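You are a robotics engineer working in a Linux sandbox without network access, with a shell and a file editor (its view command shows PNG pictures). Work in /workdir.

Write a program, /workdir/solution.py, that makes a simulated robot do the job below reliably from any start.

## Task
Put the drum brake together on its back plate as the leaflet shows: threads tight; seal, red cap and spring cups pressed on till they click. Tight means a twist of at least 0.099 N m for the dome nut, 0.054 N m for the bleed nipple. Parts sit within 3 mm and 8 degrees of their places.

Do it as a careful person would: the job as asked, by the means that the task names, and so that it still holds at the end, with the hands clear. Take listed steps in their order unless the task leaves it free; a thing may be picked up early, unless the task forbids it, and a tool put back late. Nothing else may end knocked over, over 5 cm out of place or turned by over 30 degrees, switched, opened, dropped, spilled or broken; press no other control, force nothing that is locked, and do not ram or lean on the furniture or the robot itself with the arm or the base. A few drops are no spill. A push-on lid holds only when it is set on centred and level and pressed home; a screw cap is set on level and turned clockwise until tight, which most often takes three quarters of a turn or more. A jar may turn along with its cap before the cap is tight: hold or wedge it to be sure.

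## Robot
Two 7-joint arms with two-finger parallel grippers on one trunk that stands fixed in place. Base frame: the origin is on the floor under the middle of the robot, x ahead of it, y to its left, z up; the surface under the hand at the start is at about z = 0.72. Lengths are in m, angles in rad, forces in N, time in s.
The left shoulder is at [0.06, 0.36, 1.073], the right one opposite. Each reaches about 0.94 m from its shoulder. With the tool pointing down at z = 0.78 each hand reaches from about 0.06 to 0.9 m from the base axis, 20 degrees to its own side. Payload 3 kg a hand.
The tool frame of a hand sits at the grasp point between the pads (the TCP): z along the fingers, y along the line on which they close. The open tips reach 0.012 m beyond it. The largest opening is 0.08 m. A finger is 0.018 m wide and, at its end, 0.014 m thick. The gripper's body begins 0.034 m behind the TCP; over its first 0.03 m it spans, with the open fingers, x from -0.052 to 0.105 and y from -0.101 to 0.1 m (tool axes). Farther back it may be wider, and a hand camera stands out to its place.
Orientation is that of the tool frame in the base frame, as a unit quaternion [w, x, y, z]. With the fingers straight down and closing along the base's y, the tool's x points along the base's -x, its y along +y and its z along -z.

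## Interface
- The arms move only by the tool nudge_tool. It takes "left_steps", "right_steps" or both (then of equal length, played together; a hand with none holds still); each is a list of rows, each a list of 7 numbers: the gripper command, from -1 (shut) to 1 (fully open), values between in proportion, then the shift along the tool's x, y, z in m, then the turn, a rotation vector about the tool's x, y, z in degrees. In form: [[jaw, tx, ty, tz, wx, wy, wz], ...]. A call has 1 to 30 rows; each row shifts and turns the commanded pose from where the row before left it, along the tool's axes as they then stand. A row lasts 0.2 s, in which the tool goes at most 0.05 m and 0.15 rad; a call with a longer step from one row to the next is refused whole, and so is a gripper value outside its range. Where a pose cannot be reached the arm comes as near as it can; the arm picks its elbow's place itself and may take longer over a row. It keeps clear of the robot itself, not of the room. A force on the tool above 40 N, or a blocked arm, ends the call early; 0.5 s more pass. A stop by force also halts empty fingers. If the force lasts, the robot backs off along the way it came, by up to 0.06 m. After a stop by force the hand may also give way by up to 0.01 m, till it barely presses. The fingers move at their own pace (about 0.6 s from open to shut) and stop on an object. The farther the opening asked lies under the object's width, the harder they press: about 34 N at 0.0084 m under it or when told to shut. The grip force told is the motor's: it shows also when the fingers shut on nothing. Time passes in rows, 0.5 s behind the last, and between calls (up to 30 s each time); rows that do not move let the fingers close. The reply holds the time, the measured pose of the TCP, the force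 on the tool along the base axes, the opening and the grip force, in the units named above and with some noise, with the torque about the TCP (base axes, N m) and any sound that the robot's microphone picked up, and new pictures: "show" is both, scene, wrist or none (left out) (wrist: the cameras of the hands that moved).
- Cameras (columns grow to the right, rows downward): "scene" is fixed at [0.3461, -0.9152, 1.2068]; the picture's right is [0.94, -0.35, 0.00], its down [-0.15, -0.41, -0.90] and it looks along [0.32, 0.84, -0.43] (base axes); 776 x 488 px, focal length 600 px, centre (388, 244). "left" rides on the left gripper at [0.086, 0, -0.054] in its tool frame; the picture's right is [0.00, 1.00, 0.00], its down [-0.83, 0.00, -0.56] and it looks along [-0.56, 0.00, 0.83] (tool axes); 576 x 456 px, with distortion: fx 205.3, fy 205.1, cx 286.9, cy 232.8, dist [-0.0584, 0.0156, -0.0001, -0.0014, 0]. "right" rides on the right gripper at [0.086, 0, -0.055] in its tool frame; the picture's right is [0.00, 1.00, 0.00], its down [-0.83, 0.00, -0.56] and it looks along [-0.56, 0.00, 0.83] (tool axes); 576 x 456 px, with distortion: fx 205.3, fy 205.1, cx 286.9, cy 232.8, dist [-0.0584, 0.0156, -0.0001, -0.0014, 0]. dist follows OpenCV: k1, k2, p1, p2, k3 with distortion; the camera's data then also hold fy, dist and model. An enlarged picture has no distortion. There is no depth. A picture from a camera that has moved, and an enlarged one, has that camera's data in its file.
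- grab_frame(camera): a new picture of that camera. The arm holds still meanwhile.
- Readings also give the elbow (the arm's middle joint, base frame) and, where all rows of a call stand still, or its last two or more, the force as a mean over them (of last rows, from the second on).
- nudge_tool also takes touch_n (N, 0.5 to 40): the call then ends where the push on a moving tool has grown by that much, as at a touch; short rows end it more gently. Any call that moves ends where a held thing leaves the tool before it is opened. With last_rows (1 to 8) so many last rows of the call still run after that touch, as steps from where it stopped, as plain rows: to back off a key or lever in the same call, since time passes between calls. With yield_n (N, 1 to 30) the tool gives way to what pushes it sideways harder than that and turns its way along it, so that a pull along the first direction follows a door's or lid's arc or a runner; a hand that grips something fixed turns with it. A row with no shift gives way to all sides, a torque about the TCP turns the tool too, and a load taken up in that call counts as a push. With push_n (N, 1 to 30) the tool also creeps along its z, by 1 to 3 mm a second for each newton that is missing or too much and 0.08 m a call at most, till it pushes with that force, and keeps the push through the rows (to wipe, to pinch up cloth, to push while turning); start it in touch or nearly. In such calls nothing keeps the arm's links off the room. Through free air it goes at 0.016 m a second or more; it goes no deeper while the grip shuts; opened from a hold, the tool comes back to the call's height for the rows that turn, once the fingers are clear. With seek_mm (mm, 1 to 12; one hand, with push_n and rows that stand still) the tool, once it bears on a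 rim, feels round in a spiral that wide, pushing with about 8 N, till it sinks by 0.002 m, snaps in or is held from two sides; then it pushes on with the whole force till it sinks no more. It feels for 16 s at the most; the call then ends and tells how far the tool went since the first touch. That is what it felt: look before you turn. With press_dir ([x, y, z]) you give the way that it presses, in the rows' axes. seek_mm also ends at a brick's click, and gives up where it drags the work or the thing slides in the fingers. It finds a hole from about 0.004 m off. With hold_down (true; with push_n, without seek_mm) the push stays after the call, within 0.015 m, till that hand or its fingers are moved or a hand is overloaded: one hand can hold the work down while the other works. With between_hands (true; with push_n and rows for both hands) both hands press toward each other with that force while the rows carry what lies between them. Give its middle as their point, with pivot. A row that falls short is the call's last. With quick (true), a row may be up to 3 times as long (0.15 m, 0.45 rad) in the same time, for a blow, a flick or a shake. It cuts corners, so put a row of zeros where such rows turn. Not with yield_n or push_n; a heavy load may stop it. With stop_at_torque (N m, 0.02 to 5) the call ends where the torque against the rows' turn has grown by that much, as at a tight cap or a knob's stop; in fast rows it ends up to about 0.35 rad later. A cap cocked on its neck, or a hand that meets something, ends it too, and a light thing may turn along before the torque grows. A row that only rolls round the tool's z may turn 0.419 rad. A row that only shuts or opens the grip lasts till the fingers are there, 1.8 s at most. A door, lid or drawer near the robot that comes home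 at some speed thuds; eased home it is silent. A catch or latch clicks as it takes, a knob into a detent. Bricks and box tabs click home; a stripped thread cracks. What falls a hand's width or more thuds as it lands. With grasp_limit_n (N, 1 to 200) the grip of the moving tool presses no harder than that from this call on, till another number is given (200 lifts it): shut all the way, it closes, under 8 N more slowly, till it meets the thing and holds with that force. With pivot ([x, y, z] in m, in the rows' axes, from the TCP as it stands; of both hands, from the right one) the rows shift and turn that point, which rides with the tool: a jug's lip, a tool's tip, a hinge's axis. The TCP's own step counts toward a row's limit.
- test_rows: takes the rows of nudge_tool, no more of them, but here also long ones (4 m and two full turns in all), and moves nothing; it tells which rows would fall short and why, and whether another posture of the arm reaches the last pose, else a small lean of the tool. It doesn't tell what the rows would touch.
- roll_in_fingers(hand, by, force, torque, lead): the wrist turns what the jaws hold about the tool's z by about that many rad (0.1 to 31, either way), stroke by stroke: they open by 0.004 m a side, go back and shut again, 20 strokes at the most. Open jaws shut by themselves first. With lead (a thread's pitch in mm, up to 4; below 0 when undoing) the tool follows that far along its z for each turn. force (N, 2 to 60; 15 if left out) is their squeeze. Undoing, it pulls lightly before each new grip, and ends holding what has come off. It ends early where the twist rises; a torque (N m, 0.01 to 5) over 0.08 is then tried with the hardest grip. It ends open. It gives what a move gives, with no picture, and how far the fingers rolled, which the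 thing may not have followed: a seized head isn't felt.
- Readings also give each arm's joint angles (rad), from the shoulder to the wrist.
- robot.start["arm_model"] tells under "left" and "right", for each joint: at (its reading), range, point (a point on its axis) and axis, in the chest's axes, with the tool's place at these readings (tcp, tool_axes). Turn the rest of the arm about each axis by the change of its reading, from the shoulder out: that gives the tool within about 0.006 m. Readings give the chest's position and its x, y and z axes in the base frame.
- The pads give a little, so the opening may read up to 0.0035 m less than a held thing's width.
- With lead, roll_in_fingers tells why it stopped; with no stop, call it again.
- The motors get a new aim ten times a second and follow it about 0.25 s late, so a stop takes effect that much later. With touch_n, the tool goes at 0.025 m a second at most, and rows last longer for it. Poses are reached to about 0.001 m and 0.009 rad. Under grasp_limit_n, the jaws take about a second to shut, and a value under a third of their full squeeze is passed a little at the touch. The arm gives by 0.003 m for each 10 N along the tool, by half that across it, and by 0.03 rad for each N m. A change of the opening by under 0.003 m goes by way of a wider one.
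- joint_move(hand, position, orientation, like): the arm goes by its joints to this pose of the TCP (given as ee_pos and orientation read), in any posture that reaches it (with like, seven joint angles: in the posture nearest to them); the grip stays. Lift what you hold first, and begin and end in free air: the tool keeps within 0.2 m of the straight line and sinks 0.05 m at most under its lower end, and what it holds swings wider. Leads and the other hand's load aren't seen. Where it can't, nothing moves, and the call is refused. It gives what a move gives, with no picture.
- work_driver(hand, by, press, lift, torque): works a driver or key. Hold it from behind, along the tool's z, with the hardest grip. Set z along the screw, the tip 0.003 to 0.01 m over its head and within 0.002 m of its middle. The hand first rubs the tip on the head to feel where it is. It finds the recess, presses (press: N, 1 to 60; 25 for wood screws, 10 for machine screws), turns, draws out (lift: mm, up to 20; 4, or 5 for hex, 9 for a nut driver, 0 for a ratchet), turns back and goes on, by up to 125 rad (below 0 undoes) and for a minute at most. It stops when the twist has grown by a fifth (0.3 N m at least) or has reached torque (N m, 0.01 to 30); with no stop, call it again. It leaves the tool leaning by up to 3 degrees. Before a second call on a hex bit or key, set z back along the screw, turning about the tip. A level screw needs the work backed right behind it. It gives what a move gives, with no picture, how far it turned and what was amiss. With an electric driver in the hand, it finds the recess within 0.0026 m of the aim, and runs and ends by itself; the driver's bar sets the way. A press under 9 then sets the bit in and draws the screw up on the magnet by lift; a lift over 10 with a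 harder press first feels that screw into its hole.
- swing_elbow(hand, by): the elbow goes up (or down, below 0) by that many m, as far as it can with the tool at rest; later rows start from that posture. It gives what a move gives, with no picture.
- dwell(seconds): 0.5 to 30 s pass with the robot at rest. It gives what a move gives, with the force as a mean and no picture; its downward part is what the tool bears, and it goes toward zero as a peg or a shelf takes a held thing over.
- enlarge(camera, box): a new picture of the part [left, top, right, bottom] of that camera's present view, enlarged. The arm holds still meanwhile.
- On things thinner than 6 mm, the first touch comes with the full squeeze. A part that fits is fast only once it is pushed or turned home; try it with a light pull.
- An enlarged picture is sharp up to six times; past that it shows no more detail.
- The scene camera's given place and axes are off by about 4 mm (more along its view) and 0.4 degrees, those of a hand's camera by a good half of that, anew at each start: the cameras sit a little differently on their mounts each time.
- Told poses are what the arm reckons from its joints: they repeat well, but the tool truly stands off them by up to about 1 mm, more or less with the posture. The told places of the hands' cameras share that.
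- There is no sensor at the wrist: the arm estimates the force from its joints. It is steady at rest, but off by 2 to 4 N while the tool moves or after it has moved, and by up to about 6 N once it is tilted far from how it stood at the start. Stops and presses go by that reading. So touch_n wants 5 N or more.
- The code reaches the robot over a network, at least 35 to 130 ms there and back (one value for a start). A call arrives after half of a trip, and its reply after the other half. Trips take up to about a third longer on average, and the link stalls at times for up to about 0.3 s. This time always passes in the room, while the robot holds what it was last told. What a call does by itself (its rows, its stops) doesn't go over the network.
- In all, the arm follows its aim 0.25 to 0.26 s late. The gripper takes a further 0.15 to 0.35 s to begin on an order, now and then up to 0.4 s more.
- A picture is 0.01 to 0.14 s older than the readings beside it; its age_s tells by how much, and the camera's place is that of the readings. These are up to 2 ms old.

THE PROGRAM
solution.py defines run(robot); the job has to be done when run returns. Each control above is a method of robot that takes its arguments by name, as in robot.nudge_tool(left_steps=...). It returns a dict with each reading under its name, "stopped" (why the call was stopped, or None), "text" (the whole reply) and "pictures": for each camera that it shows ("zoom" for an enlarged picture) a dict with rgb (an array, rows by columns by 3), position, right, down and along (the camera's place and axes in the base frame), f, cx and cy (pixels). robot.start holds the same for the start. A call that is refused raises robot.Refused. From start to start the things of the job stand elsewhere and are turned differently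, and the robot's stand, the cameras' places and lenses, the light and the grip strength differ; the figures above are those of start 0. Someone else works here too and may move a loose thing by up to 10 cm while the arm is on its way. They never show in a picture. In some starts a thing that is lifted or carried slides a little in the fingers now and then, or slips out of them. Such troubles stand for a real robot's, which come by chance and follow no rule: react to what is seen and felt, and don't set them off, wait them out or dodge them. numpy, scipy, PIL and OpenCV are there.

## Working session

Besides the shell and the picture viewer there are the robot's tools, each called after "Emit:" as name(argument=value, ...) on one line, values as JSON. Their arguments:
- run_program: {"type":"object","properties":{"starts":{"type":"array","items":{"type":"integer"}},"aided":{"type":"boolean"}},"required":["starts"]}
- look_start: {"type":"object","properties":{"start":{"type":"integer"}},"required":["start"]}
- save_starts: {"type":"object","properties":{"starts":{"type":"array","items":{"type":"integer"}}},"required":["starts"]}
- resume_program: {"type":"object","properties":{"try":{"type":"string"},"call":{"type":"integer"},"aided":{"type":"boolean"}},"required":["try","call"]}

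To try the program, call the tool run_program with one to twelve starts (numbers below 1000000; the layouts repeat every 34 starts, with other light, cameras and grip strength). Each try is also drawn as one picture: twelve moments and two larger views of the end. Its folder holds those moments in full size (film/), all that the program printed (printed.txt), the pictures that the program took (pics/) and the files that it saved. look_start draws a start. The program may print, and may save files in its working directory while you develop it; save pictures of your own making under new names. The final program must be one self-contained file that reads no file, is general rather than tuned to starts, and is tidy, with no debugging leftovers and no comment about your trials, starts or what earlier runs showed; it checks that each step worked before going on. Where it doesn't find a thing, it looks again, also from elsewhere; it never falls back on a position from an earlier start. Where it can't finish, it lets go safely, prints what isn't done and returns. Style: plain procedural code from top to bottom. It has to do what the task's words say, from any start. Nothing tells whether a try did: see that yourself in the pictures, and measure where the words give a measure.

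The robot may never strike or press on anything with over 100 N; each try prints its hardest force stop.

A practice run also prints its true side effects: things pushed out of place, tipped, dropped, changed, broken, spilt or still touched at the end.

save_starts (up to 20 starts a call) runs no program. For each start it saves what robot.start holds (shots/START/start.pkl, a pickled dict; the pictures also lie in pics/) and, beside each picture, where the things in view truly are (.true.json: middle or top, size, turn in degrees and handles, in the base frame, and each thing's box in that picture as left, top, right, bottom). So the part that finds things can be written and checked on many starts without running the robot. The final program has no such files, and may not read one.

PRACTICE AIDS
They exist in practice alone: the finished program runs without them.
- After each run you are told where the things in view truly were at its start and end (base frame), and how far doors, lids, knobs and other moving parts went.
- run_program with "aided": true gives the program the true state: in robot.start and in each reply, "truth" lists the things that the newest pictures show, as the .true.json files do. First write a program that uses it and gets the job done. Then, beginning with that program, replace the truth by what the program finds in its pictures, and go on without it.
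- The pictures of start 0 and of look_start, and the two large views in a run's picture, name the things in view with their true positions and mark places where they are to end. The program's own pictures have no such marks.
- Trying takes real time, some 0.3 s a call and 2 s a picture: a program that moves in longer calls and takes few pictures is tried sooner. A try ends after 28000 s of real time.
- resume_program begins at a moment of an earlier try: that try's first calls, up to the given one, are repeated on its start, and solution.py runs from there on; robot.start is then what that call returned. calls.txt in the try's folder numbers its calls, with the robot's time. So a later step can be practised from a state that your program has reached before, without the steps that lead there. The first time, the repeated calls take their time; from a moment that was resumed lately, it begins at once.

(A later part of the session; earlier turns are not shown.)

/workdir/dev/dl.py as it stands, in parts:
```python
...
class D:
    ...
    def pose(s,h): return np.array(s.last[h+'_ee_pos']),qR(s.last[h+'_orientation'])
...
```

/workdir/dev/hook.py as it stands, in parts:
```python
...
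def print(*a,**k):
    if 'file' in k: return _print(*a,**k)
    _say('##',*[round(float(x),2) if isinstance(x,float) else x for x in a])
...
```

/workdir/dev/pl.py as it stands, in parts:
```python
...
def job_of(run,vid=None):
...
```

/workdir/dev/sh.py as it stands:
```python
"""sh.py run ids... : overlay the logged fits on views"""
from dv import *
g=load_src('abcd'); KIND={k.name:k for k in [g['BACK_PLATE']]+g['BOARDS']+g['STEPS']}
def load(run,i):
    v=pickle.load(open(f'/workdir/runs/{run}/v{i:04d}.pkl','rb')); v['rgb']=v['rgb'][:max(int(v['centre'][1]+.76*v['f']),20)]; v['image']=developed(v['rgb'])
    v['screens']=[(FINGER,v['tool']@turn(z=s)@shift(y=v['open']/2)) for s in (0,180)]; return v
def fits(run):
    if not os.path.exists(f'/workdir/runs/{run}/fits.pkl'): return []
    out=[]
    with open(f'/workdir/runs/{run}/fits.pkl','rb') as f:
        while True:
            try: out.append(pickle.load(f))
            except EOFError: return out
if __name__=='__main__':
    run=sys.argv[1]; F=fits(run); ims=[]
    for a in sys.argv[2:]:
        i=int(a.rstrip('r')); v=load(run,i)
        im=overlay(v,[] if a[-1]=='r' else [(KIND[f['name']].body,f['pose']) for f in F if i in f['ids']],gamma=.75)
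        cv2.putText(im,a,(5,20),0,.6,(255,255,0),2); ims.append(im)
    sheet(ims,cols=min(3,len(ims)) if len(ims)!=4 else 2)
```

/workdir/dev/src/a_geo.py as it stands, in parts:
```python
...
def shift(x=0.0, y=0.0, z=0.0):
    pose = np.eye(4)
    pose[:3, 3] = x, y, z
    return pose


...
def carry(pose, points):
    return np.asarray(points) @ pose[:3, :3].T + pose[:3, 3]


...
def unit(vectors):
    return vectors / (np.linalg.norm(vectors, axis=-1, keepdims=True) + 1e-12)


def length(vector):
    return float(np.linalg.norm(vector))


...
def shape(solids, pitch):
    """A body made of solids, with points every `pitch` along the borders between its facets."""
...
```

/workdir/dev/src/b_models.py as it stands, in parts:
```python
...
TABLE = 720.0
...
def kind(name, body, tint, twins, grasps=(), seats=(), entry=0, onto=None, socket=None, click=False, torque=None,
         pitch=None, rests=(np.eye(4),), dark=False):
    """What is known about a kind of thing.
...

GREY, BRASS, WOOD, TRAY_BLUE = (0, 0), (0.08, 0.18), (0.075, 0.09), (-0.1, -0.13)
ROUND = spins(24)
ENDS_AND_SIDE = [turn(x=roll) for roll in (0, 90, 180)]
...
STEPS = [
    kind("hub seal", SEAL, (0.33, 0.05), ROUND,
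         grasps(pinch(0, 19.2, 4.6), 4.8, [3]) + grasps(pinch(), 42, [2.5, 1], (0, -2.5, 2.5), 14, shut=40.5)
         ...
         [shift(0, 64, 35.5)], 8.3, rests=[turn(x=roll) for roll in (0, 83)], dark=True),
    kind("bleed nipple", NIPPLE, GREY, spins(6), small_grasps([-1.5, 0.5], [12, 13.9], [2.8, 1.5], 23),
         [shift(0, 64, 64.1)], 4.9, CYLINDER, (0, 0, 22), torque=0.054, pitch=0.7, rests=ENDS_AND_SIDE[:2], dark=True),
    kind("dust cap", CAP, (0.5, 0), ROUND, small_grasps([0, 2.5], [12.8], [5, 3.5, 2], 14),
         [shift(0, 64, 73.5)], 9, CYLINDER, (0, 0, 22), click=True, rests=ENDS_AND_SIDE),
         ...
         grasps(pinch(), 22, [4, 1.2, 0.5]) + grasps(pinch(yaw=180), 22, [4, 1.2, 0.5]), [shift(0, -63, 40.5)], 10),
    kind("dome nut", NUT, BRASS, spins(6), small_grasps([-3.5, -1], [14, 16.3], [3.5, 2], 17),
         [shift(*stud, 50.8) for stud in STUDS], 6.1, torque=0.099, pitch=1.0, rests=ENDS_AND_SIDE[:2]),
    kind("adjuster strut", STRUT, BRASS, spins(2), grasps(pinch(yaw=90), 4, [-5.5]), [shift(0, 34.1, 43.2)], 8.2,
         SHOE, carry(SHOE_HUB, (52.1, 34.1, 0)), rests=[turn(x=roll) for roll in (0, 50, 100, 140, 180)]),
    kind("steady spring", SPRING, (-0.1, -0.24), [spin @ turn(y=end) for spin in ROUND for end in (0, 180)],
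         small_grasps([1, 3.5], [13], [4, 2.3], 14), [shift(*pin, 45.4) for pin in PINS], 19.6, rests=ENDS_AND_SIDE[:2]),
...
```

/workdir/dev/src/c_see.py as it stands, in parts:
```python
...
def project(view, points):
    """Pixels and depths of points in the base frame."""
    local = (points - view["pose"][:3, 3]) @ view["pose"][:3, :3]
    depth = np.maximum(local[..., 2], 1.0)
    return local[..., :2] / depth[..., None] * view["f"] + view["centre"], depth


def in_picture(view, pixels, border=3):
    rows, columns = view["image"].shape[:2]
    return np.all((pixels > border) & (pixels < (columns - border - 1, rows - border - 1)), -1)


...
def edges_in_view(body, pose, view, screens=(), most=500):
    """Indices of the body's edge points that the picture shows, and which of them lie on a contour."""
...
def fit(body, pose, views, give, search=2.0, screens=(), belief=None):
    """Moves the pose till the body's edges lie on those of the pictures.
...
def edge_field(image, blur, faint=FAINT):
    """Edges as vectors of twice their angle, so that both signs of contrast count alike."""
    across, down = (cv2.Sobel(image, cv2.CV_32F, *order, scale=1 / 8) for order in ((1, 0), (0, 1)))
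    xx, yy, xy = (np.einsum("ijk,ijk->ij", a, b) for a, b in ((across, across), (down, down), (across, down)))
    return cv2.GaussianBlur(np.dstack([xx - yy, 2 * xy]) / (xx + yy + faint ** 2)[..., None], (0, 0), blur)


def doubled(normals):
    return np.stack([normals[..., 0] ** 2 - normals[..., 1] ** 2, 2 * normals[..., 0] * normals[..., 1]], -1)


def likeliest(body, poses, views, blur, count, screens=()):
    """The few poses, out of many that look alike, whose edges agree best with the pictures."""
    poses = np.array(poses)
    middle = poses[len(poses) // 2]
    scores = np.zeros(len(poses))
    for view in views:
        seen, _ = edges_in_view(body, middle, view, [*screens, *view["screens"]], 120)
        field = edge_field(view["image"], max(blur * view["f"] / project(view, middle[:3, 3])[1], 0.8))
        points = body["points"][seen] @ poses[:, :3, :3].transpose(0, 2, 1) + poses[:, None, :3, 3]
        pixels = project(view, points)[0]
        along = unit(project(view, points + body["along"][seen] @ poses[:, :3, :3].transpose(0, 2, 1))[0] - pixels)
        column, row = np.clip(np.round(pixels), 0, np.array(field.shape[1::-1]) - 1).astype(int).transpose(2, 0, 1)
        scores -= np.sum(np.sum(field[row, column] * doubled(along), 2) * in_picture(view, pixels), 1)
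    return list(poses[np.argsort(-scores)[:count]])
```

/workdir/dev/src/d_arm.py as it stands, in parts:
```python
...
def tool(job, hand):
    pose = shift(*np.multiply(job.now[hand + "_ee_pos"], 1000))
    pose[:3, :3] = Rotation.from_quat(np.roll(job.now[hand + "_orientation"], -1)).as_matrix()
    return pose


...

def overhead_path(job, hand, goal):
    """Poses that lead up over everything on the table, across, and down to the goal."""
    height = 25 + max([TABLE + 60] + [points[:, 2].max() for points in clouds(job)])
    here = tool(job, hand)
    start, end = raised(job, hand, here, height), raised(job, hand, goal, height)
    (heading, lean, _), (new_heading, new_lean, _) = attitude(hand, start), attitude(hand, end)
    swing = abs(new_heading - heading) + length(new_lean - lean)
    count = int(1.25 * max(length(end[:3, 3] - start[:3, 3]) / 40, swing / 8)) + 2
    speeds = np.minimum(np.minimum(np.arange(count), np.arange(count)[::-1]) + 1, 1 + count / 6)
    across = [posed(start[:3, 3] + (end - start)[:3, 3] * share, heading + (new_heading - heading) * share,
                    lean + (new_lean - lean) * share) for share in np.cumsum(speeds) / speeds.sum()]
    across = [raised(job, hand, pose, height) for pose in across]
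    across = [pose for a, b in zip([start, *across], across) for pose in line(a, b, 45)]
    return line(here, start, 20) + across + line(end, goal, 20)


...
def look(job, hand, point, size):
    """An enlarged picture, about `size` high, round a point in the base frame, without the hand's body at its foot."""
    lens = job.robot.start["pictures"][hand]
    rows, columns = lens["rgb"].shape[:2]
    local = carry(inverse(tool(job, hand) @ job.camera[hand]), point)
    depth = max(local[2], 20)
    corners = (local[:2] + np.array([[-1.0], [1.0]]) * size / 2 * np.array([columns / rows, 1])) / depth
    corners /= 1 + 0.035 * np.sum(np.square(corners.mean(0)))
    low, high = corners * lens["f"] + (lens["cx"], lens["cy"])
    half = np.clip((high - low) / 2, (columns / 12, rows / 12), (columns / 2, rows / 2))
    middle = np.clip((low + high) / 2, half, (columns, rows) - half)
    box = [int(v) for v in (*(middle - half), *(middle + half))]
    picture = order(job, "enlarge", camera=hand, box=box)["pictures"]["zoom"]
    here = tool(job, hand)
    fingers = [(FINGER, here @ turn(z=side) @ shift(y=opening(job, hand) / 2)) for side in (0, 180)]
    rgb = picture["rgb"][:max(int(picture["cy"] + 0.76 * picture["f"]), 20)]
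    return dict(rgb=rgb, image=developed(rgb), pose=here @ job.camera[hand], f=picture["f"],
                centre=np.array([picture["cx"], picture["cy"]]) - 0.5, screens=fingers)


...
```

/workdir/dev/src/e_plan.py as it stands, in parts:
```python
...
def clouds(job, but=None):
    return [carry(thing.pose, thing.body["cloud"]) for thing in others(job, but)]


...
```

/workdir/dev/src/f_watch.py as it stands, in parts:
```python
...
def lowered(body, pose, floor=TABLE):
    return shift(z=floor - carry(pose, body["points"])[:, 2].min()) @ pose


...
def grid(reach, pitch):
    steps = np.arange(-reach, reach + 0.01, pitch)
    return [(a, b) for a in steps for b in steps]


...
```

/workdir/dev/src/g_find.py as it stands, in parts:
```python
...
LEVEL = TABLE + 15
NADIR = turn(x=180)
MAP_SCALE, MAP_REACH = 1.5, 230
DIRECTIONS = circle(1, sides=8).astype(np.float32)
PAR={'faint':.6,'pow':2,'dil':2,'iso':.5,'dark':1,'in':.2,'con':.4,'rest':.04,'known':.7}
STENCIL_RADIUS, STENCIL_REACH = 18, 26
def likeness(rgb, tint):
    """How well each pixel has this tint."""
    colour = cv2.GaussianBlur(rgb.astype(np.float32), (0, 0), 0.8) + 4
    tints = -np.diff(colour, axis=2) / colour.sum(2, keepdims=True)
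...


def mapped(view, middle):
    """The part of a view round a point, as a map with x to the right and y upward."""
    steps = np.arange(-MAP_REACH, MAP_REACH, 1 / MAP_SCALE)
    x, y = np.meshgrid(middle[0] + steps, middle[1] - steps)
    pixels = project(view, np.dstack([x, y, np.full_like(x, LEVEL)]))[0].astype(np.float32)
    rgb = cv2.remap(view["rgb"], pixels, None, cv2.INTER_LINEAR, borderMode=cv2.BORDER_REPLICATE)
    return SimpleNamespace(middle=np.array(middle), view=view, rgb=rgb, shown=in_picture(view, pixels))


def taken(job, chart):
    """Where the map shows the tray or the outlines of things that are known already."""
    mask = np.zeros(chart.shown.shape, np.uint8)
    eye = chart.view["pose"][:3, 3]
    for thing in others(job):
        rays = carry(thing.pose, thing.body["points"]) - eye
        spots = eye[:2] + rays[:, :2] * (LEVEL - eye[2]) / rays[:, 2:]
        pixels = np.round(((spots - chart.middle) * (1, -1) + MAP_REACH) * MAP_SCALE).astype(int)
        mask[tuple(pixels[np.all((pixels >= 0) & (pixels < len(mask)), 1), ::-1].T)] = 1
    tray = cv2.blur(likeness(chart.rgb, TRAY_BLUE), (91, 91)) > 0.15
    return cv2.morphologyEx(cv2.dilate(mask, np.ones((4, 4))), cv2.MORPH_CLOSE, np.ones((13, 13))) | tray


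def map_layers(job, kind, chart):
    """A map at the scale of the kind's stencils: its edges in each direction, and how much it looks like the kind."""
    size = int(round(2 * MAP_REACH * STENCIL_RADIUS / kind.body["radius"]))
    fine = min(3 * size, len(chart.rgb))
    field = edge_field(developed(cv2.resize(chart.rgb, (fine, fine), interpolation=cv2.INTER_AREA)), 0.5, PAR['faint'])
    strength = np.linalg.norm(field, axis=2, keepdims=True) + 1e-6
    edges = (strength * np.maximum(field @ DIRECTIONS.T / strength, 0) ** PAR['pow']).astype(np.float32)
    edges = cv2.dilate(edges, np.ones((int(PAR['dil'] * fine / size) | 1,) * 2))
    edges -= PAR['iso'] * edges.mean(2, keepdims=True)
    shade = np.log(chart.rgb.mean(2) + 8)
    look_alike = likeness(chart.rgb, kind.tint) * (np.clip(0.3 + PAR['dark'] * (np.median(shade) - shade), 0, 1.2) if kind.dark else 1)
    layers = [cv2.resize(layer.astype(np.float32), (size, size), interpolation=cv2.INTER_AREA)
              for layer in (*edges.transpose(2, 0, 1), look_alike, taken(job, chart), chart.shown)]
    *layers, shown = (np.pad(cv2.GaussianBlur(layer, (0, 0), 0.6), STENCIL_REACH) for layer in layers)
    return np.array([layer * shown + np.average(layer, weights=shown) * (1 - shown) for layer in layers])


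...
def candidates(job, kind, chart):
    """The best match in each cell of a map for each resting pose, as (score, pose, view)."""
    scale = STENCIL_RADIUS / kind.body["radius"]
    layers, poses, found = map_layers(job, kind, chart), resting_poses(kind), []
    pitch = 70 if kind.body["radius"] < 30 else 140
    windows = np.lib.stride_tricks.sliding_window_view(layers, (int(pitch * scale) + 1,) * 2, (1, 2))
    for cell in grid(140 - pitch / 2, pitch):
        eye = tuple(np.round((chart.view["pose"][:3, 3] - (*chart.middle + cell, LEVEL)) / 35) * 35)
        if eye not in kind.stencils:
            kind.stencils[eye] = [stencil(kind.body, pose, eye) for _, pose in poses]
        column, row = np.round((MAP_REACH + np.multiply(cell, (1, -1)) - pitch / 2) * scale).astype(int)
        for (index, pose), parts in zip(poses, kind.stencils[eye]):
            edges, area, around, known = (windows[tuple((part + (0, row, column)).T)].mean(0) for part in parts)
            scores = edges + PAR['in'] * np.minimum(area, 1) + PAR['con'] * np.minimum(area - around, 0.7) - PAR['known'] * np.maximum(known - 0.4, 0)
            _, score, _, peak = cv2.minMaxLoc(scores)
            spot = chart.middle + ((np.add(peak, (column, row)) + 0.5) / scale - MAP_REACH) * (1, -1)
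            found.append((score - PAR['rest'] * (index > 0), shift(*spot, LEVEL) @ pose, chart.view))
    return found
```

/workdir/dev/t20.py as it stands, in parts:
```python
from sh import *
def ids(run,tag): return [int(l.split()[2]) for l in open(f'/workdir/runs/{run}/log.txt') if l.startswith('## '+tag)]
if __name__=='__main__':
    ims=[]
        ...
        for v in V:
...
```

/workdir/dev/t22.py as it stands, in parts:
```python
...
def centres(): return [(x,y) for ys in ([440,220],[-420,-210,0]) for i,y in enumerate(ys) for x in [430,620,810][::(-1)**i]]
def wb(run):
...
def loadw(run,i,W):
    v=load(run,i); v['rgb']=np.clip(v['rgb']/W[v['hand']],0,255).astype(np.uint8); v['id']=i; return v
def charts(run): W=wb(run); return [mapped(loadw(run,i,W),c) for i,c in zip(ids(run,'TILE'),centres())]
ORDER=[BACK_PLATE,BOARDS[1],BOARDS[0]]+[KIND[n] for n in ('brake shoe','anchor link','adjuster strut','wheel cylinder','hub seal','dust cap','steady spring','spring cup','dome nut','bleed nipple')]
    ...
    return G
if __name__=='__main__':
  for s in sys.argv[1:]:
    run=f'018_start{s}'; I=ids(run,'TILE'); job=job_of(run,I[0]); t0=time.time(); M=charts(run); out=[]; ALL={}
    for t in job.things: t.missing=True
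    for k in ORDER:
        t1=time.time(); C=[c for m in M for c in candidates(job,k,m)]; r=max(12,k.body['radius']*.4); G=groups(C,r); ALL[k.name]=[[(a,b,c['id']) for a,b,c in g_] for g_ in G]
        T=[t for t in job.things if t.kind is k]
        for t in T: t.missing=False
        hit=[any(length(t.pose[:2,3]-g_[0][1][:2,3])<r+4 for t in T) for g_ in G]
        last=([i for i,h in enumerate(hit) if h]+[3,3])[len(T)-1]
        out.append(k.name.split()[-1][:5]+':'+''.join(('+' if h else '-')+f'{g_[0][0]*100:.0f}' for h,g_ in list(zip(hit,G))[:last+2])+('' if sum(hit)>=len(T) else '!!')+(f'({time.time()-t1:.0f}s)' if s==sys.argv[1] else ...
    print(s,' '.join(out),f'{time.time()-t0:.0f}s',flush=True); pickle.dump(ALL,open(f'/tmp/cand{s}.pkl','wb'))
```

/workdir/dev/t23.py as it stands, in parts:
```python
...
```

```bash
cd /workdir/dev; cat > t21.py <<'EOF'
from t22 import *
from collections import defaultdict
D=defaultdict(list)
for s in (0,2,3,4,6,7,14,17,18,19):
    run=f'018_start{s}'; I=ids(run,'TILE'); job=job_of(run,I[0]); W=wb(run)
    for i in I:
        v=loadw(run,i,W); c=cv2.GaussianBlur(v['rgb'].astype(np.float32),(0,0),.7)+4
        T=-np.diff(c,axis=2)/c.sum(2,keepdims=True); D['table '+v['hand']].append(np.median(T.reshape(-1,2),0))
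        if (T[...,1]<-.06).mean()>.1: D['tray'].append(np.median(T[T[...,1]<-.06],0))
        for t in job.things:
            if abs(t.pose[2,2])<.999: continue
            px=project(v,carry(t.pose,t.body['cloud']*.85))[0]; ok=in_picture(v,px)
            if ok.mean()>.7:
                x,y=np.round(px[ok]).astype(int).T; D[t.kind.name].append(np.median(T[y,x],0))
np.set_printoptions(precision=3)
for k,v in D.items():
    v=np.array(v); print(f'{k:16s}{len(v):4d}',v.mean(0),v.std(0),v.min(0),v.max(0))
EOF
python3 t21.py
```

```text
table left        60 [-0.    -0.012] [0.01  0.009] [-0.012 -0.032] [0.046 0.018]
brake shoe        32 [-0.02  -0.027] [0.005 0.015] [-0.029 -0.056] [-0.005 -0.003]
tray              20 [-0.102 -0.129] [0.026 0.026] [-0.154 -0.198] [-0.017 -0.067]
shoe board        17 [0.04  0.056] [0.015 0.033] [ 0.007 -0.007] [0.062 0.085]
table right       90 [-0.006 -0.019] [0.007 0.01 ] [-0.023 -0.038] [0.014 0.007]
anchor link       20 [-0.028 -0.033] [0.007 0.024] [-0.044 -0.076] [-0.015 -0.006]
spring cup        61 [-0.024 -0.048] [0.006 0.011] [-0.043 -0.079] [-0.013 -0.027]
bleed nipple      25 [0.016 0.015] [0.025 0.03 ] [-0.017 -0.028] [0.081 0.082]
spring board      18 [0.067 0.086] [0.011 0.011] [0.048 0.053] [0.092 0.1  ]
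steady spring     56 [-0.089 -0.278] [0.022 0.061] [-0.121 -0.391] [-0.042 -0.159]
dome nut          45 [0.083 0.197] [0.019 0.024] [0.046 0.124] [0.144 0.236]
dust cap          24 [0.479 0.002] [0.033 0.008] [ 0.421 -0.016] [0.549 0.013]
back plate        20 [-0.017 -0.043] [0.006 0.011] [-0.026 -0.065] [-0.005 -0.023]
wheel cylinder    20 [-0.011 -0.03 ] [0.006 0.012] [-0.022 -0.051] [ 0.003 -0.003]
hub seal          21 [0.294 0.043] [0.04  0.013] [0.226 0.017] [0.385 0.069]
adjuster strut     7 [0.04  0.125] [0.013 0.036] [0.028 0.081] [0.069 0.173]
```

```bash
cd /workdir/dev; python3 - <<'EOF'
s=open('src/b_models.py').read()
s=s.replace('GREY, BRASS, WOOD, TRAY_BLUE = (0, 0), (0.08, 0.18), (0.075, 0.09), (-0.1, -0.13)','GREY, WOOD, TRAY_BLUE = (-0.018, -0.033), (0.06, 0.08), (-0.1, -0.13)')
s=s.replace('SEAL, (0.33, 0.05)','SEAL, (0.3, 0.045)').replace('CAP, (0.5, 0)','CAP, (0.48, 0)').replace('(-0.1, -0.24)','(-0.09, -0.27)')
s=s.replace('NUT, BRASS','NUT, (0.08, 0.2)').replace('STRUT, BRASS','STRUT, (0.05, 0.14)').replace('NIPPLE, GREY','NIPPLE, (0.01, 0.005)')
open('src/b_models.py','w').write(s)
s=open('src/g_find.py').read()
s=s.replace("MAP_SCALE, MAP_REACH = 1.5, 230","MAP_SIZE = 690")
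i=s.index('def mapped'); j=s.index('def taken')
s=s[:i]+'''def balanced(job, view):
    return view["rgb"] / job.white[view["hand"]]


def mapped(job, view, middle, reach):
    """The part of a view round a point, as a map with x to the right and y upward."""
    steps = np.linspace(-reach, reach, MAP_SIZE)
    x, y = np.meshgrid(middle[0] + steps, middle[1] - steps)
    pixels = project(view, np.dstack([x, y, np.full_like(x, LEVEL)]))[0].astype(np.float32)
    rgb = cv2.remap(np.float32(balanced(job, view)), pixels, None, cv2.INTER_LINEAR, borderMode=cv2.BORDER_REPLICATE)
    return SimpleNamespace(middle=np.array(middle), reach=reach, view=view, rgb=rgb, shown=in_picture(view, pixels))


'''+s[j:]
s=s.replace("np.round(((spots - chart.middle) * (1, -1) + MAP_REACH) * MAP_SCALE)","np.round(((spots - chart.middle) * (1, -1) / chart.reach + 1) * MAP_SIZE / 2)")
s=s.replace("tray = cv2.blur(likeness(chart.rgb, TRAY_BLUE), (91, 91)) > 0.15","tray = cv2.blur(np.float32(likeness(chart.rgb, TRAY_BLUE) > 0.65), (91, 91)) > 0.25")
s=s.replace("MAP_REACH","chart.reach")
s=s.replace('''    pitch = 70 if kind.body["radius"] < 30 else 140
''','''    pitch = 0.6 * chart.reach / (2 if kind.body["radius"] < 30 else 1)
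''').replace("grid(140 - pitch / 2, pitch)","grid(0.6 * chart.reach - pitch / 2, pitch)")
open('src/g_find.py','w').write(s)
s=open('t22.py').read()
s=s.replace("def charts(run): W=wb(run); return [mapped(loadw(run,i,W),c) for i,c in zip(ids(run,'TILE'),centres())]",
"def charts(job,run):\n    job.white=wb(run); return [mapped(job,dict(load(run,i),id=i),c,230) for i,c in zip(ids(run,'TILE'),centres())],[mapped(job,dict(load(run,i),id=i),(650,y),380) for i,y in zip(ids(run,'OVER'),(330,0,-300))]")
s=s.replace("M=charts(run)","M,O=charts(job,run)").replace("for m in M for","for m in (M if k.seats else O) for")
s=s.replace("+(f'({time.time()-t1:.0f}s)' if s==sys.argv[1] else ''))",")")
open('t22.py','w').write(s)
EOF
export OMP_NUM_THREADS=1 OPENBLAS_NUM_THREADS=1; (timeout 570 python3 t22.py 3 2 0 4 6 > /tmp/a.txt 2>&1 &  timeout 570 python3 t22.py 7 14 17 18 19 > /tmp/b.txt 2>&1; wait); cat /tmp/a.txt /tmp/b.txt
```

```text
3 plate:+74-59 board:+82+71 board:-77-72-72-70+69-67 shoe:+85+80-66 link:+93-78 strut:-64+62-57 cylin:+57-52 seal:+100-51 cap:+87-55 sprin:+87+76-41 cup:+84+80-66 nut:+73+72-38 nippl:-58-57+56-54 94s
2 plate:+82-58 board:+85-68 board:-74-74+73-72 shoe:+92+85-74 link:+107-77 strut:+66-62 cylin:+76-51 seal:+99+43 cap:+86-51 sprin:+88+80-45 cup:+88+86-58 nut:+68+64-42 nippl:+51-50 74s
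0 plate:+82-55 board:+82-68 board:-74+74-65 shoe:+90+85-68 link:+106-77 strut:+61-61 cylin:+65-54 seal:+82-46 cap:+80-51 sprin:+98+89-42 cup:+97+96-66 nut:+60-49-46+41-40 nippl:-56+56-51 83s
4 plate:+71-53 board:+88-73 board:-79+75-72 shoe:+90+84-74 link:+113-82 strut:+73-60 cylin:+69+59 seal:+89+54 cap:+78-59 sprin:+98+80-40 cup:+98+96-62 nut:+65+47-43 nippl:+58-54 87s
6 plate:+79-60 board:+83-70 board:-75-70-70+68+67 shoe:+91+87-72 link:+103-72 strut:-64-62+61-60 cylin:+73+64 seal:+75-45 cap:+86-48 sprin:+86+86-42 cup:+90+88-64 nut:+62+58-40 nippl:-54+54-53 87s
7 plate:+71-54 board:+87+69 board:-79+76-74 shoe:+96+86-78 link:+112-76 strut:-63-57-57-57-56-55-55+55-54 cylin:+59-55 seal:+82-46 cap:+79-53 sprin:+90+83-42 cup:+95+95-63 nut:+61+60-50 nippl:-62-55-54-53-52!! 78s
14 plate:+74-59 board:+83+70 board:-79-78+75-68 shoe:+96+81-79 link:+105-76 strut:+63-58 cylin:+66+51 seal:+101+45 cap:+82-59 sprin:+93+88-38 cup:+87+83-60 nut:+66+56-44 nippl:-55-51-49-48+48-48 70s
17 plate:+76-57 board:+87-72 board:-82+75-73 shoe:+102+90-74 link:+110-78 strut:+64-62 cylin:+77-53 seal:+80-49 cap:+83-51 sprin:+94+80-40 cup:+89+87-63 nut:+60+50+38 nippl:-59+55-54 78s
18 plate:+76-59 board:+87-69 board:-76-74+73-70 shoe:+86+85-65 link:+108-82 strut:+67-60 cylin:+78+54 seal:+90-51 cap:+73-47 sprin:+91+79-39 cup:+84+74-59 nut:+62+53-39 nippl:-53-51-51-50-49!! 87s
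19 plate:+70-55 board:+81-72 board:-79-74-71-71-68+65-54 shoe:+90+86-68 link:+99-72 strut:+63-59 cylin:+71+55 seal:+80-47 cap:+77-55 sprin:+92+86-49 cup:+89+83-74 nut:+53-44-40+40-38 nippl:-53-53-52-49-48-47+47-47 81s
```

```bash
cd /workdir/dev; python3 t23.py 7:nipple 18:nipple 19:nipple 14:nipple 0:nut 7:strut 6:strut
```

```text
(no output)
```

View /workdir/dev/m.png

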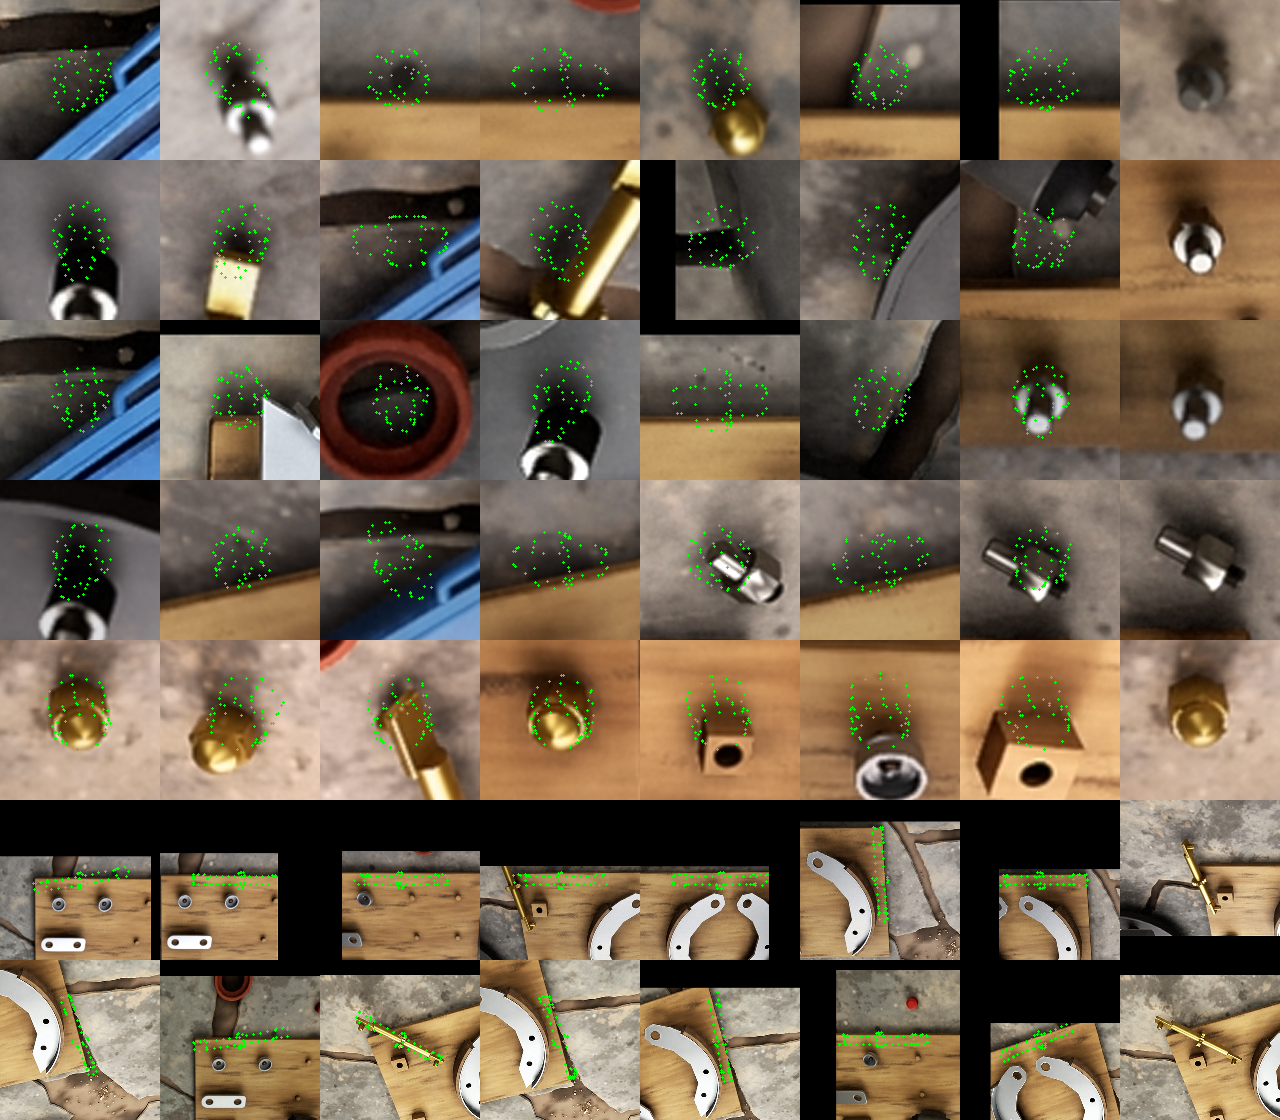

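```bash
cd /workdir/dev; python3 - <<'EOF'
s=open('src/b_models.py').read()
s=s.replace("torque=0.054, pitch=0.7, rests=ENDS_AND_SIDE[:2], dark=True)","torque=0.054, pitch=0.7, rests=ENDS_AND_SIDE[:2])").replace("(0.05, 0.14)","(0.06, 0.19)")
open('src/b_models.py','w').write(s)

s=open('src/c_see.py').read()
i=s.index('def likeliest')
s=s[:i]+'''def agreement(body, poses, views, blur, screens=()):
    """How well the edges agree with the pictures, for each of many poses that look alike."""
    middle = poses[len(poses) // 2]
    scores = np.zeros(len(poses))
    for view in views:
        seen, _ = edges_in_view(body, middle, view, [*screens, *view["screens"]], 120)
        width = max(round(blur * view["f"] / project(view, middle[:3, 3])[1]), 1)
        if ("field", width) not in view:
            view["field", width] = edge_field(view["image"], width)
        field = view["field", width]
        points = body["points"][seen] @ poses[:, :3, :3].transpose(0, 2, 1) + poses[:, None, :3, 3]
        pixels = project(view, points)[0]
        along = unit(project(view, points + body["along"][seen] @ poses[:, :3, :3].transpose(0, 2, 1))[0] - pixels)
        column, row = np.clip(np.round(pixels), 0, np.array(field.shape[1::-1]) - 1).astype(int).transpose(2, 0, 1)
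        scores -= np.sum(np.sum(field[row, column] * doubled(along), 2) * in_picture(view, pixels), 1) / (len(seen) + 10)
    return scores


def likeliest(body, poses, views, blur, count, screens=()):
    poses = np.array(poses)
    return list(poses[np.argsort(-agreement(body, poses, views, blur, screens))[:count]])
'''
open('src/c_see.py','w').write(s)

s=open('src/d_arm.py').read()
s=s.replace('''def overhead_path(job, hand, goal):
    """Poses that lead up over everything on the table, across, and down to the goal."""
    height = 25 + max([TABLE + 60] + [points[:, 2].max() for points in clouds(job)])
    here = tool(job, hand)
''','''def safe_height(job):
    return 25 + max([TABLE + 60] + [points[:, 2].max() for points in clouds(job)])


def overhead_path(job, hand, goal):
    """Poses that lead up over everything on the table, across, and down to the goal."""
    here, height = tool(job, hand), safe_height(job)
''')
s=s.replace("screens=fingers)","screens=fingers, hand=hand)")
open('src/d_arm.py','w').write(s)

s=open('src/g_find.py').read()
s=s.replace("def taken(job, chart):","def taken(job, kind, chart):").replace("taken(job, chart), chart.shown","taken(job, kind, chart), chart.shown")
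s=s.replace('rays = carry(thing.pose, thing.body["points"]) - eye','rays = carry(thing.pose, thing.body["points" if kind.seats else "cloud"]) - eye')
s=s.replace('''            found.append((score - PAR['rest'] * (index > 0), shift(*spot, LEVEL) @ pose, chart.view))
    return found
''','''            found.append(SimpleNamespace(score=score - PAR['rest'] * (index > 0), pose=shift(*spot, LEVEL) @ pose,
                                         ray=np.r_[spot, LEVEL] - chart.view["pose"][:3, 3], view=chart.view))
    return found


def grounded(kind, lead):
    """The lead's pose, moved along its line of sight till the thing lies on the table."""
    drop = lowered(kind.body, lead.pose)[2, 3] - lead.pose[2, 3]
    return shift(*lead.ray / lead.ray[2] * drop) @ lead.pose


def shortlist(job, kind, charts):
    """Groups of leads, one for each place where the thing may be, the likeliest first."""
    radius, groups = kind.body["radius"], []
    leads = sorted((lead for chart in charts for lead in candidates(job, kind, chart)), key=lambda lead: -lead.score)
    spots = np.array([lead.pose[:2, 3] for lead in leads])
    unused = np.ones(len(leads), bool)
    while unused.any() and len(groups) < (40 if radius < 30 else 12):
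        near = np.flatnonzero(unused & (np.linalg.norm(spots - spots[unused.argmax()], axis=1) < 4 + 0.4 * radius))
        unused[near] = False
        group = [leads[index] for index in near[:24]]
        met = max(fit(kind.body, grounded(kind, lead), [lead.view], [3, 3, 5, 5, 5, 8], 1 + radius / 15)[1]
                  for lead in group[:4])
        groups.append((group[0].score + PAR['met'] * met, group))
        group[0].met = met
    return [group for _, group in sorted(groups, key=lambda scored: -scored[0])]
''')
s=s.replace("'known':.7}","'known':.7,'met':1}")
open('src/g_find.py','w').write(s)
s=open('t22.py').read()
i=s.index("if __name__")
s=s[:i]+'''if __name__=='__main__':
  only=os.environ.get('K'); PAR.update(eval(os.environ.get('P','{}')))
  for s in sys.argv[1:]:
    run=f'018_start{s}'; I=ids(run,'TILE'); job=job_of(run,I[0]); t0=time.time(); M,O=charts(job,run); out=[]; ALL={}
    for t in job.things: t.missing=True
    for k in ORDER:
        T=[t for t in job.things if t.kind is k]
        if not only or any(o in k.name for o in only.split(',')):
            G=shortlist(job,k,M if k.seats else O); r=8+k.body['radius']*.3
            ALL[k.name]=[[(l.score,l.pose,l.view['id']) for l in g_] for g_ in G]
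            hit=[any(length(np.cross(t.pose[:3,3]-g_[0].pose[:3,3],unit(g_[0].ray)))<r for t in T) for g_ in G]
            last=([i for i,h in enumerate(hit) if h]+[3,3])[len(T)-1]
            out.append(k.name.split()[-1][:5]+':'+''.join(('+' if h else '-')+f'{g_[0].score*100:.0f}/{g_[0].met*100:.0f}' for h,g_ in list(zip(hit,G))[:last+2])+('' if sum(hit)>=len(T) else '!!'))
        for t in T: t.missing=False
    print(s,' '.join(out),f'{time.time()-t0:.0f}s',flush=True); pickle.dump(ALL,open(f'/tmp/cand{s}.pkl','wb'))
'''
open('t22.py','w').write(s)
EOF
cat > p2.sh <<'EOF'
export OMP_NUM_THREADS=1 OPENBLAS_NUM_THREADS=1; (timeout 570 python3 $1 3 2 0 4 6 > /tmp/a.txt 2>&1 &  timeout 570 python3 $1 7 14 17 18 19 > /tmp/b.txt 2>&1; wait); cat /tmp/a.txt /tmp/b.txt
EOF
K='board,strut,cyl,nut,nip' bash p2.sh t22.py
```

```text
3 board:+82/62-62/37 board:-72/76-72/40+69/34-65/31 strut:+62/53-55/47 cylin:+57/60-50/29 nut:+73/72+72/73+56/48 nippl:+43/72-57/50 54s
2 board:+85/63-68/41 board:+73/61-74/38 strut:+71/64-51/43 cylin:+76/73-45/33 nut:+68/72+64/74+55/60 nippl:+51/74-56/47 45s
0 board:+82/60-68/32 board:+74/59-65/31 strut:+62/76-51/47 cylin:+65/76-54/25 nut:+60/62+41/64+49/55 nippl:+48/71-50/56 37s
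4 board:+88/61-73/45 board:+75/57-68/40 strut:+71/61-47/48 cylin:+69/68-53/32 nut:+65/66+47/64-38/64 nippl:+60/76-54/53 43s
6 board:+83/58-70/47 board:+68/77-66/40 strut:+63/49-56/39 cylin:+73/68-46/38 nut:+58/76+62/68-40/51 nippl:+45/68-58/48 31s
7 board:+87/60-69/43 board:+76/47-74/30 strut:+55/60-43/48 cylin:+59/67-54/28 nut:+60/71+61/64+49/63 nippl:-56/51-56/41-46/51-47/44-50/38-40/45-46/39-44/40-44/39-42/41-45/37+41/41-43/38 54s
14 board:+83/66-68/39 board:+75/72-70/46 strut:+65/62-45/44 cylin:+66/70-46/35 nut:+66/65+56/70+43/65 nippl:+41/70-47/45 43s
17 board:+87/60-70/42 board:+75/61-69/46 strut:+67/68-52/50 cylin:+77/68-53/35 nut:+60/59+50/61+45/56 nippl:+42/73-53/45 41s
18 board:+87/66-69/37 board:+73/74-74/37 strut:+69/73-52/40 cylin:+78/71-54/26 nut:+62/66+53/49+42/60 nippl:+51/74-51/49 38s
19 board:+81/60-72/40 board:-79/62-71/35+65/38-64/34 strut:+62/72-47/41 cylin:+71/68-51/32 nut:+53/69+40/64-33/65 nippl:+60/69-59/57 36s
```

```bash
cd /workdir/dev; python3 t23.py 7:nipple 4:nut 19:nut 19:nipple
```

```text
(no output)
```

View /workdir/dev/m.png

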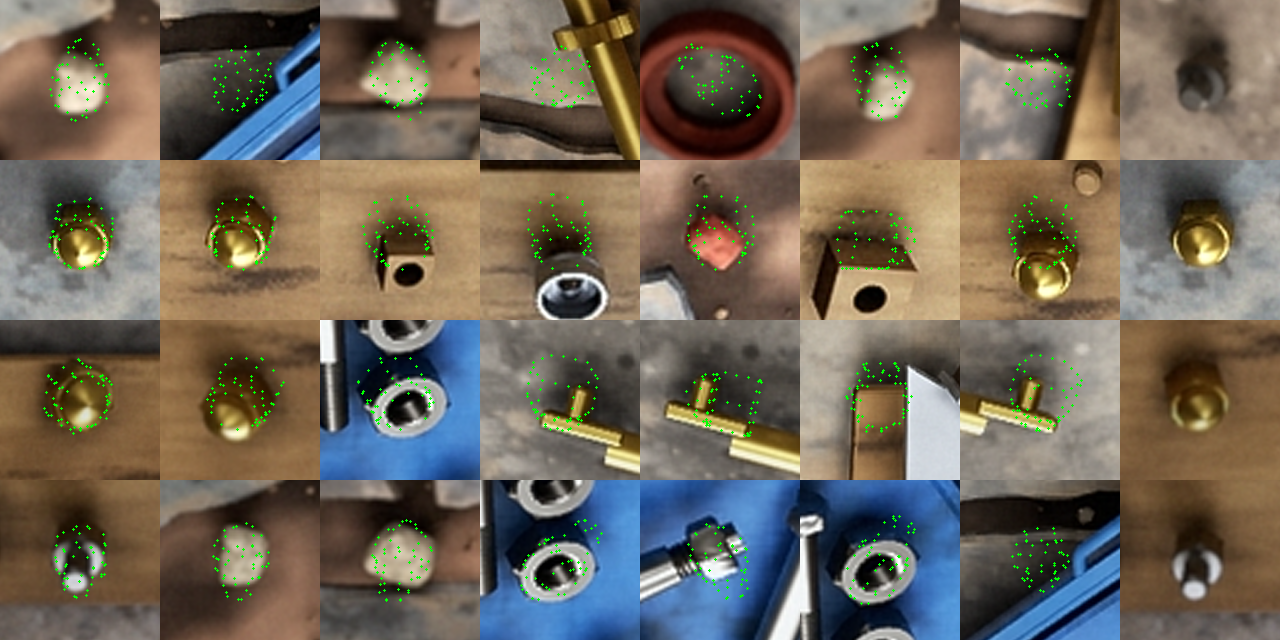

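```bash
cd /workdir/dev; sed -i 's/  only=os.environ.get(.K.);/  KIND["bleed nipple"].dark=bool(os.environ.get("D")); only=os.environ.get("K");/' t22.py; D=1 K='nip' bash p2.sh t22.py; D=1 P="dict(dark=.5,con=.2,faint=.4)" K='nip' bash p2.sh t22.py;  P="dict(con=.1,faint=.4)" K='nip' bash p2.sh t22.py
```

```text
3 nippl:+56/72+55/61 13s
2 nippl:+51/74-47/41 11s
0 nippl:+56/71-56/35 14s
4 nippl:+58/75-51/48 11s
6 nippl:+47/68-54/40 11s
7 nippl:-62/40+44/58+47/53 15s
14 nippl:+48/70+48/59 11s
17 nippl:+55/64+52/64 12s
18 nippl:-47/53-51/42-51/41-53/38-47/39!! 13s
19 nippl:+47/68-53/44 13s
3 nippl:+48/72+38/58 15s
2 nippl:+38/74-31/48 13s
0 nippl:+49/71-45/42 12s
4 nippl:+45/76-31/57 13s
6 nippl:+49/68-43/44 13s
7 nippl:+36/67-51/37 15s
14 nippl:+34/70+36/61 13s
17 nippl:+43/73-40/45 12s
18 nippl:+40/74-49/38 13s
19 nippl:+41/69-33/52 13s
3 nippl:+44/72+41/62 15s
2 nippl:+43/74-43/47 11s
0 nippl:+50/71-38/56 11s
4 nippl:+47/76-39/53 13s
6 nippl:+52/68-43/47 12s
7 nippl:+40/67+36/53 15s
14 nippl:+40/60+39/51 14s
17 nippl:+46/73-38/48 12s
18 nippl:+46/74-40/49 11s
19 nippl:+48/69-42/50 13s
```

```bash
cd /workdir/dev; sed -i 's/KIND\["bleed nipple"\].dark=/KIND["wheel cylinder"].dark=/' t22.py; P="dict(con=.15,faint=.4)" bash p2.sh t22.py
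```

```text
3 plate:+75/60-56/33 board:+70/62-58/37 board:-67/76-64/40+59/36-54/36 shoe:+73/66+76/61-61/39 link:+83/82-58/46 strut:+56/62-50/46 cylin:-57/39-54/40-52/39-51/39-51/35!! seal:+90/77-56/57 cap:+78/92-59/83 sprin:+78/88+68/80-36/77 cup:+77/72+72/72-53/81 nut:+60/73+60/73+44/50 nippl:+44/72+42/62 113s
2 plate:+78/57-55/29 board:+73/63-59/41 board:+67/61-66/34 shoe:+80/62+76/66-61/49 link:+92/81-60/39 strut:+66/63-46/46 cylin:+62/74-48/36 seal:+91/72-45/62 cap:+79/91+65/92 sprin:+76/87+73/84+70/75 cup:+75/75+74/72-48/70 nut:+54/74+55/72+43/56 nippl:+45/74-45/47 82s
0 plate:+79/58-53/28 board:+71/60-60/28 board:+68/59-60/36 shoe:+79/78+77/71-63/46 link:+91/59-55/43 strut:+58/76-48/47 cylin:+59/75-49/38 seal:+78/77-42/58 cap:+72/91-56/86 sprin:+87/82+77/79-39/71 cup:+83/80+85/73-52/73 nut:+49/63+42/64+44/55 nippl:+50/71-40/56 92s
4 plate:+74/57-52/27 board:+74/61-62/32 board:+67/51-58/40 shoe:+78/67+74/63-60/47 link:+97/59-66/56 strut:+65/61-45/48 cylin:+61/68-50/40 seal:+83/74-43/58 cap:+68/91-63/82 sprin:+85/83+69/77+41/70 cup:+84/75+83/74-59/67 nut:+52/66+45/65-39/64 nippl:+50/76-40/53 85s
6 plate:+77/55-53/27 board:+72/58-63/47 board:+63/77-57/40 shoe:+79/76+75/76-61/44 link:+90/66-56/44 strut:+60/46-50/43 cylin:+65/68-52/34 seal:+72/65-50/63 cap:+76/88+69/84 sprin:+76/90+76/75-47/68 cup:+76/72+77/68-54/68 nut:+50/74+52/68-36/56 nippl:+51/68-46/48 85s
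7 plate:+73/56-50/27 board:+74/60-61/45 board:+69/68-65/30 shoe:+85/71+76/76-66/33 link:+96/63-63/38 strut:+52/48-46/49 cylin:+55/67-52/32 seal:+78/54-51/62 cap:+69/82-54/77 sprin:+72/82+79/65-40/75 cup:+82/76+82/69-48/76 nut:+51/67+48/64+39/64 nippl:+40/67-43/52 115s
14 plate:+76/59-58/28 board:+70/66-61/39 board:+67/72-62/35 shoe:+83/66+74/66-62/44 link:+92/78-55/40 strut:+60/62-47/44 cylin:+63/70-55/31 seal:+91/74-47/66 cap:+75/90-60/83 sprin:+81/76+76/81+49/69 cup:+72/72+73/68-60/55 nut:+55/65+49/70-34/58 nippl:+40/60+39/51 82s
17 plate:+78/59-56/22 board:+74/60-60/47 board:+68/59-60/51 shoe:+87/70+79/73-58/43 link:+94/73-55/46 strut:+62/70-48/50 cylin:+60/68-51/33 seal:+77/69-56/54 cap:+76/91+72/89 sprin:+81/82+71/81+61/73 cup:+75/73+75/72-52/66 nut:+52/59+47/61-32/54 nippl:+46/73-39/51 97s
18 plate:+77/62-55/28 board:+75/66-59/37 board:+69/74-65/36 shoe:+77/65+74/64-61/41 link:+92/75-67/32 strut:+61/73-50/44 cylin:+66/71-50/31 seal:+85/64-54/65 cap:+65/90-52/85 sprin:+78/82+69/83+54/79 cup:+72/73+64/65-54/66 nut:+53/66+39/60+44/49 nippl:+47/75-42/49 95s
19 plate:+74/55-55/24 board:+70/60-61/40 board:-70/62-64/35-55/34-53/34-55/27!! shoe:+81/76+76/72-61/44 link:+88/74-57/56 strut:+58/72-45/45 cylin:+60/68-49/39 seal:+77/70-49/66 cap:+68/87-60/85 sprin:+75/87+81/78+59/74 cup:+79/73+75/67-57/74 nut:+48/68-29/72-37/65+40/53-37/54 nippl:+50/69-45/50 91s
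```

```bash
cd /workdir/dev; python3 - <<'EOF'
s=open('src/b_models.py').read()
s=s.replace("torque=0.054, pitch=0.7, rests=ENDS_AND_SIDE[:2])","torque=0.054, pitch=0.7, rests=ENDS_AND_SIDE[:2], dark=True)")
open('src/b_models.py','w').write(s)
EOF
sed -i 's/KIND\["wheel cylinder"\].dark=bool(os.environ.get("D")); //' t22.py;  K=cyl,nip,nut P="dict(con=.25,faint=.4,dark=.7)" bash p2.sh t22.py
```

```text
3 cylin:+52/60-44/29 nut:+67/73+67/72+50/48 nippl:+53/72-51/51 37s
2 cylin:+69/73+41/33 nut:+61/72+60/72+52/60 nippl:+42/74-48/34 31s
0 cylin:+59/76-41/38 nut:+55/63+43/64+47/55 nippl:+54/71-47/42 28s
4 cylin:+64/68+52/28 nut:+59/66+47/65-40/64 nippl:+50/75-45/48 31s
6 cylin:+66/68-41/38 nut:+54/74+58/68-32/56 nippl:+50/68-45/44 30s
7 cylin:+56/67-43/38 nut:+56/67+55/64+44/63 nippl:+40/58-57/36 32s
14 cylin:+63/70-42/36 nut:+61/65+54/70+40/65 nippl:+40/70+40/52 28s
17 cylin:+67/68-47/35 nut:+56/59+49/61+36/52 nippl:+45/73-48/45 28s
18 cylin:+68/71+45/30 nut:+58/66+41/60+47/49 nippl:+41/74-49/42 29s
19 cylin:+63/68-47/36 nut:+52/68-30/72-37/65+42/59-38/57 nippl:+44/69-37/53 29s
```

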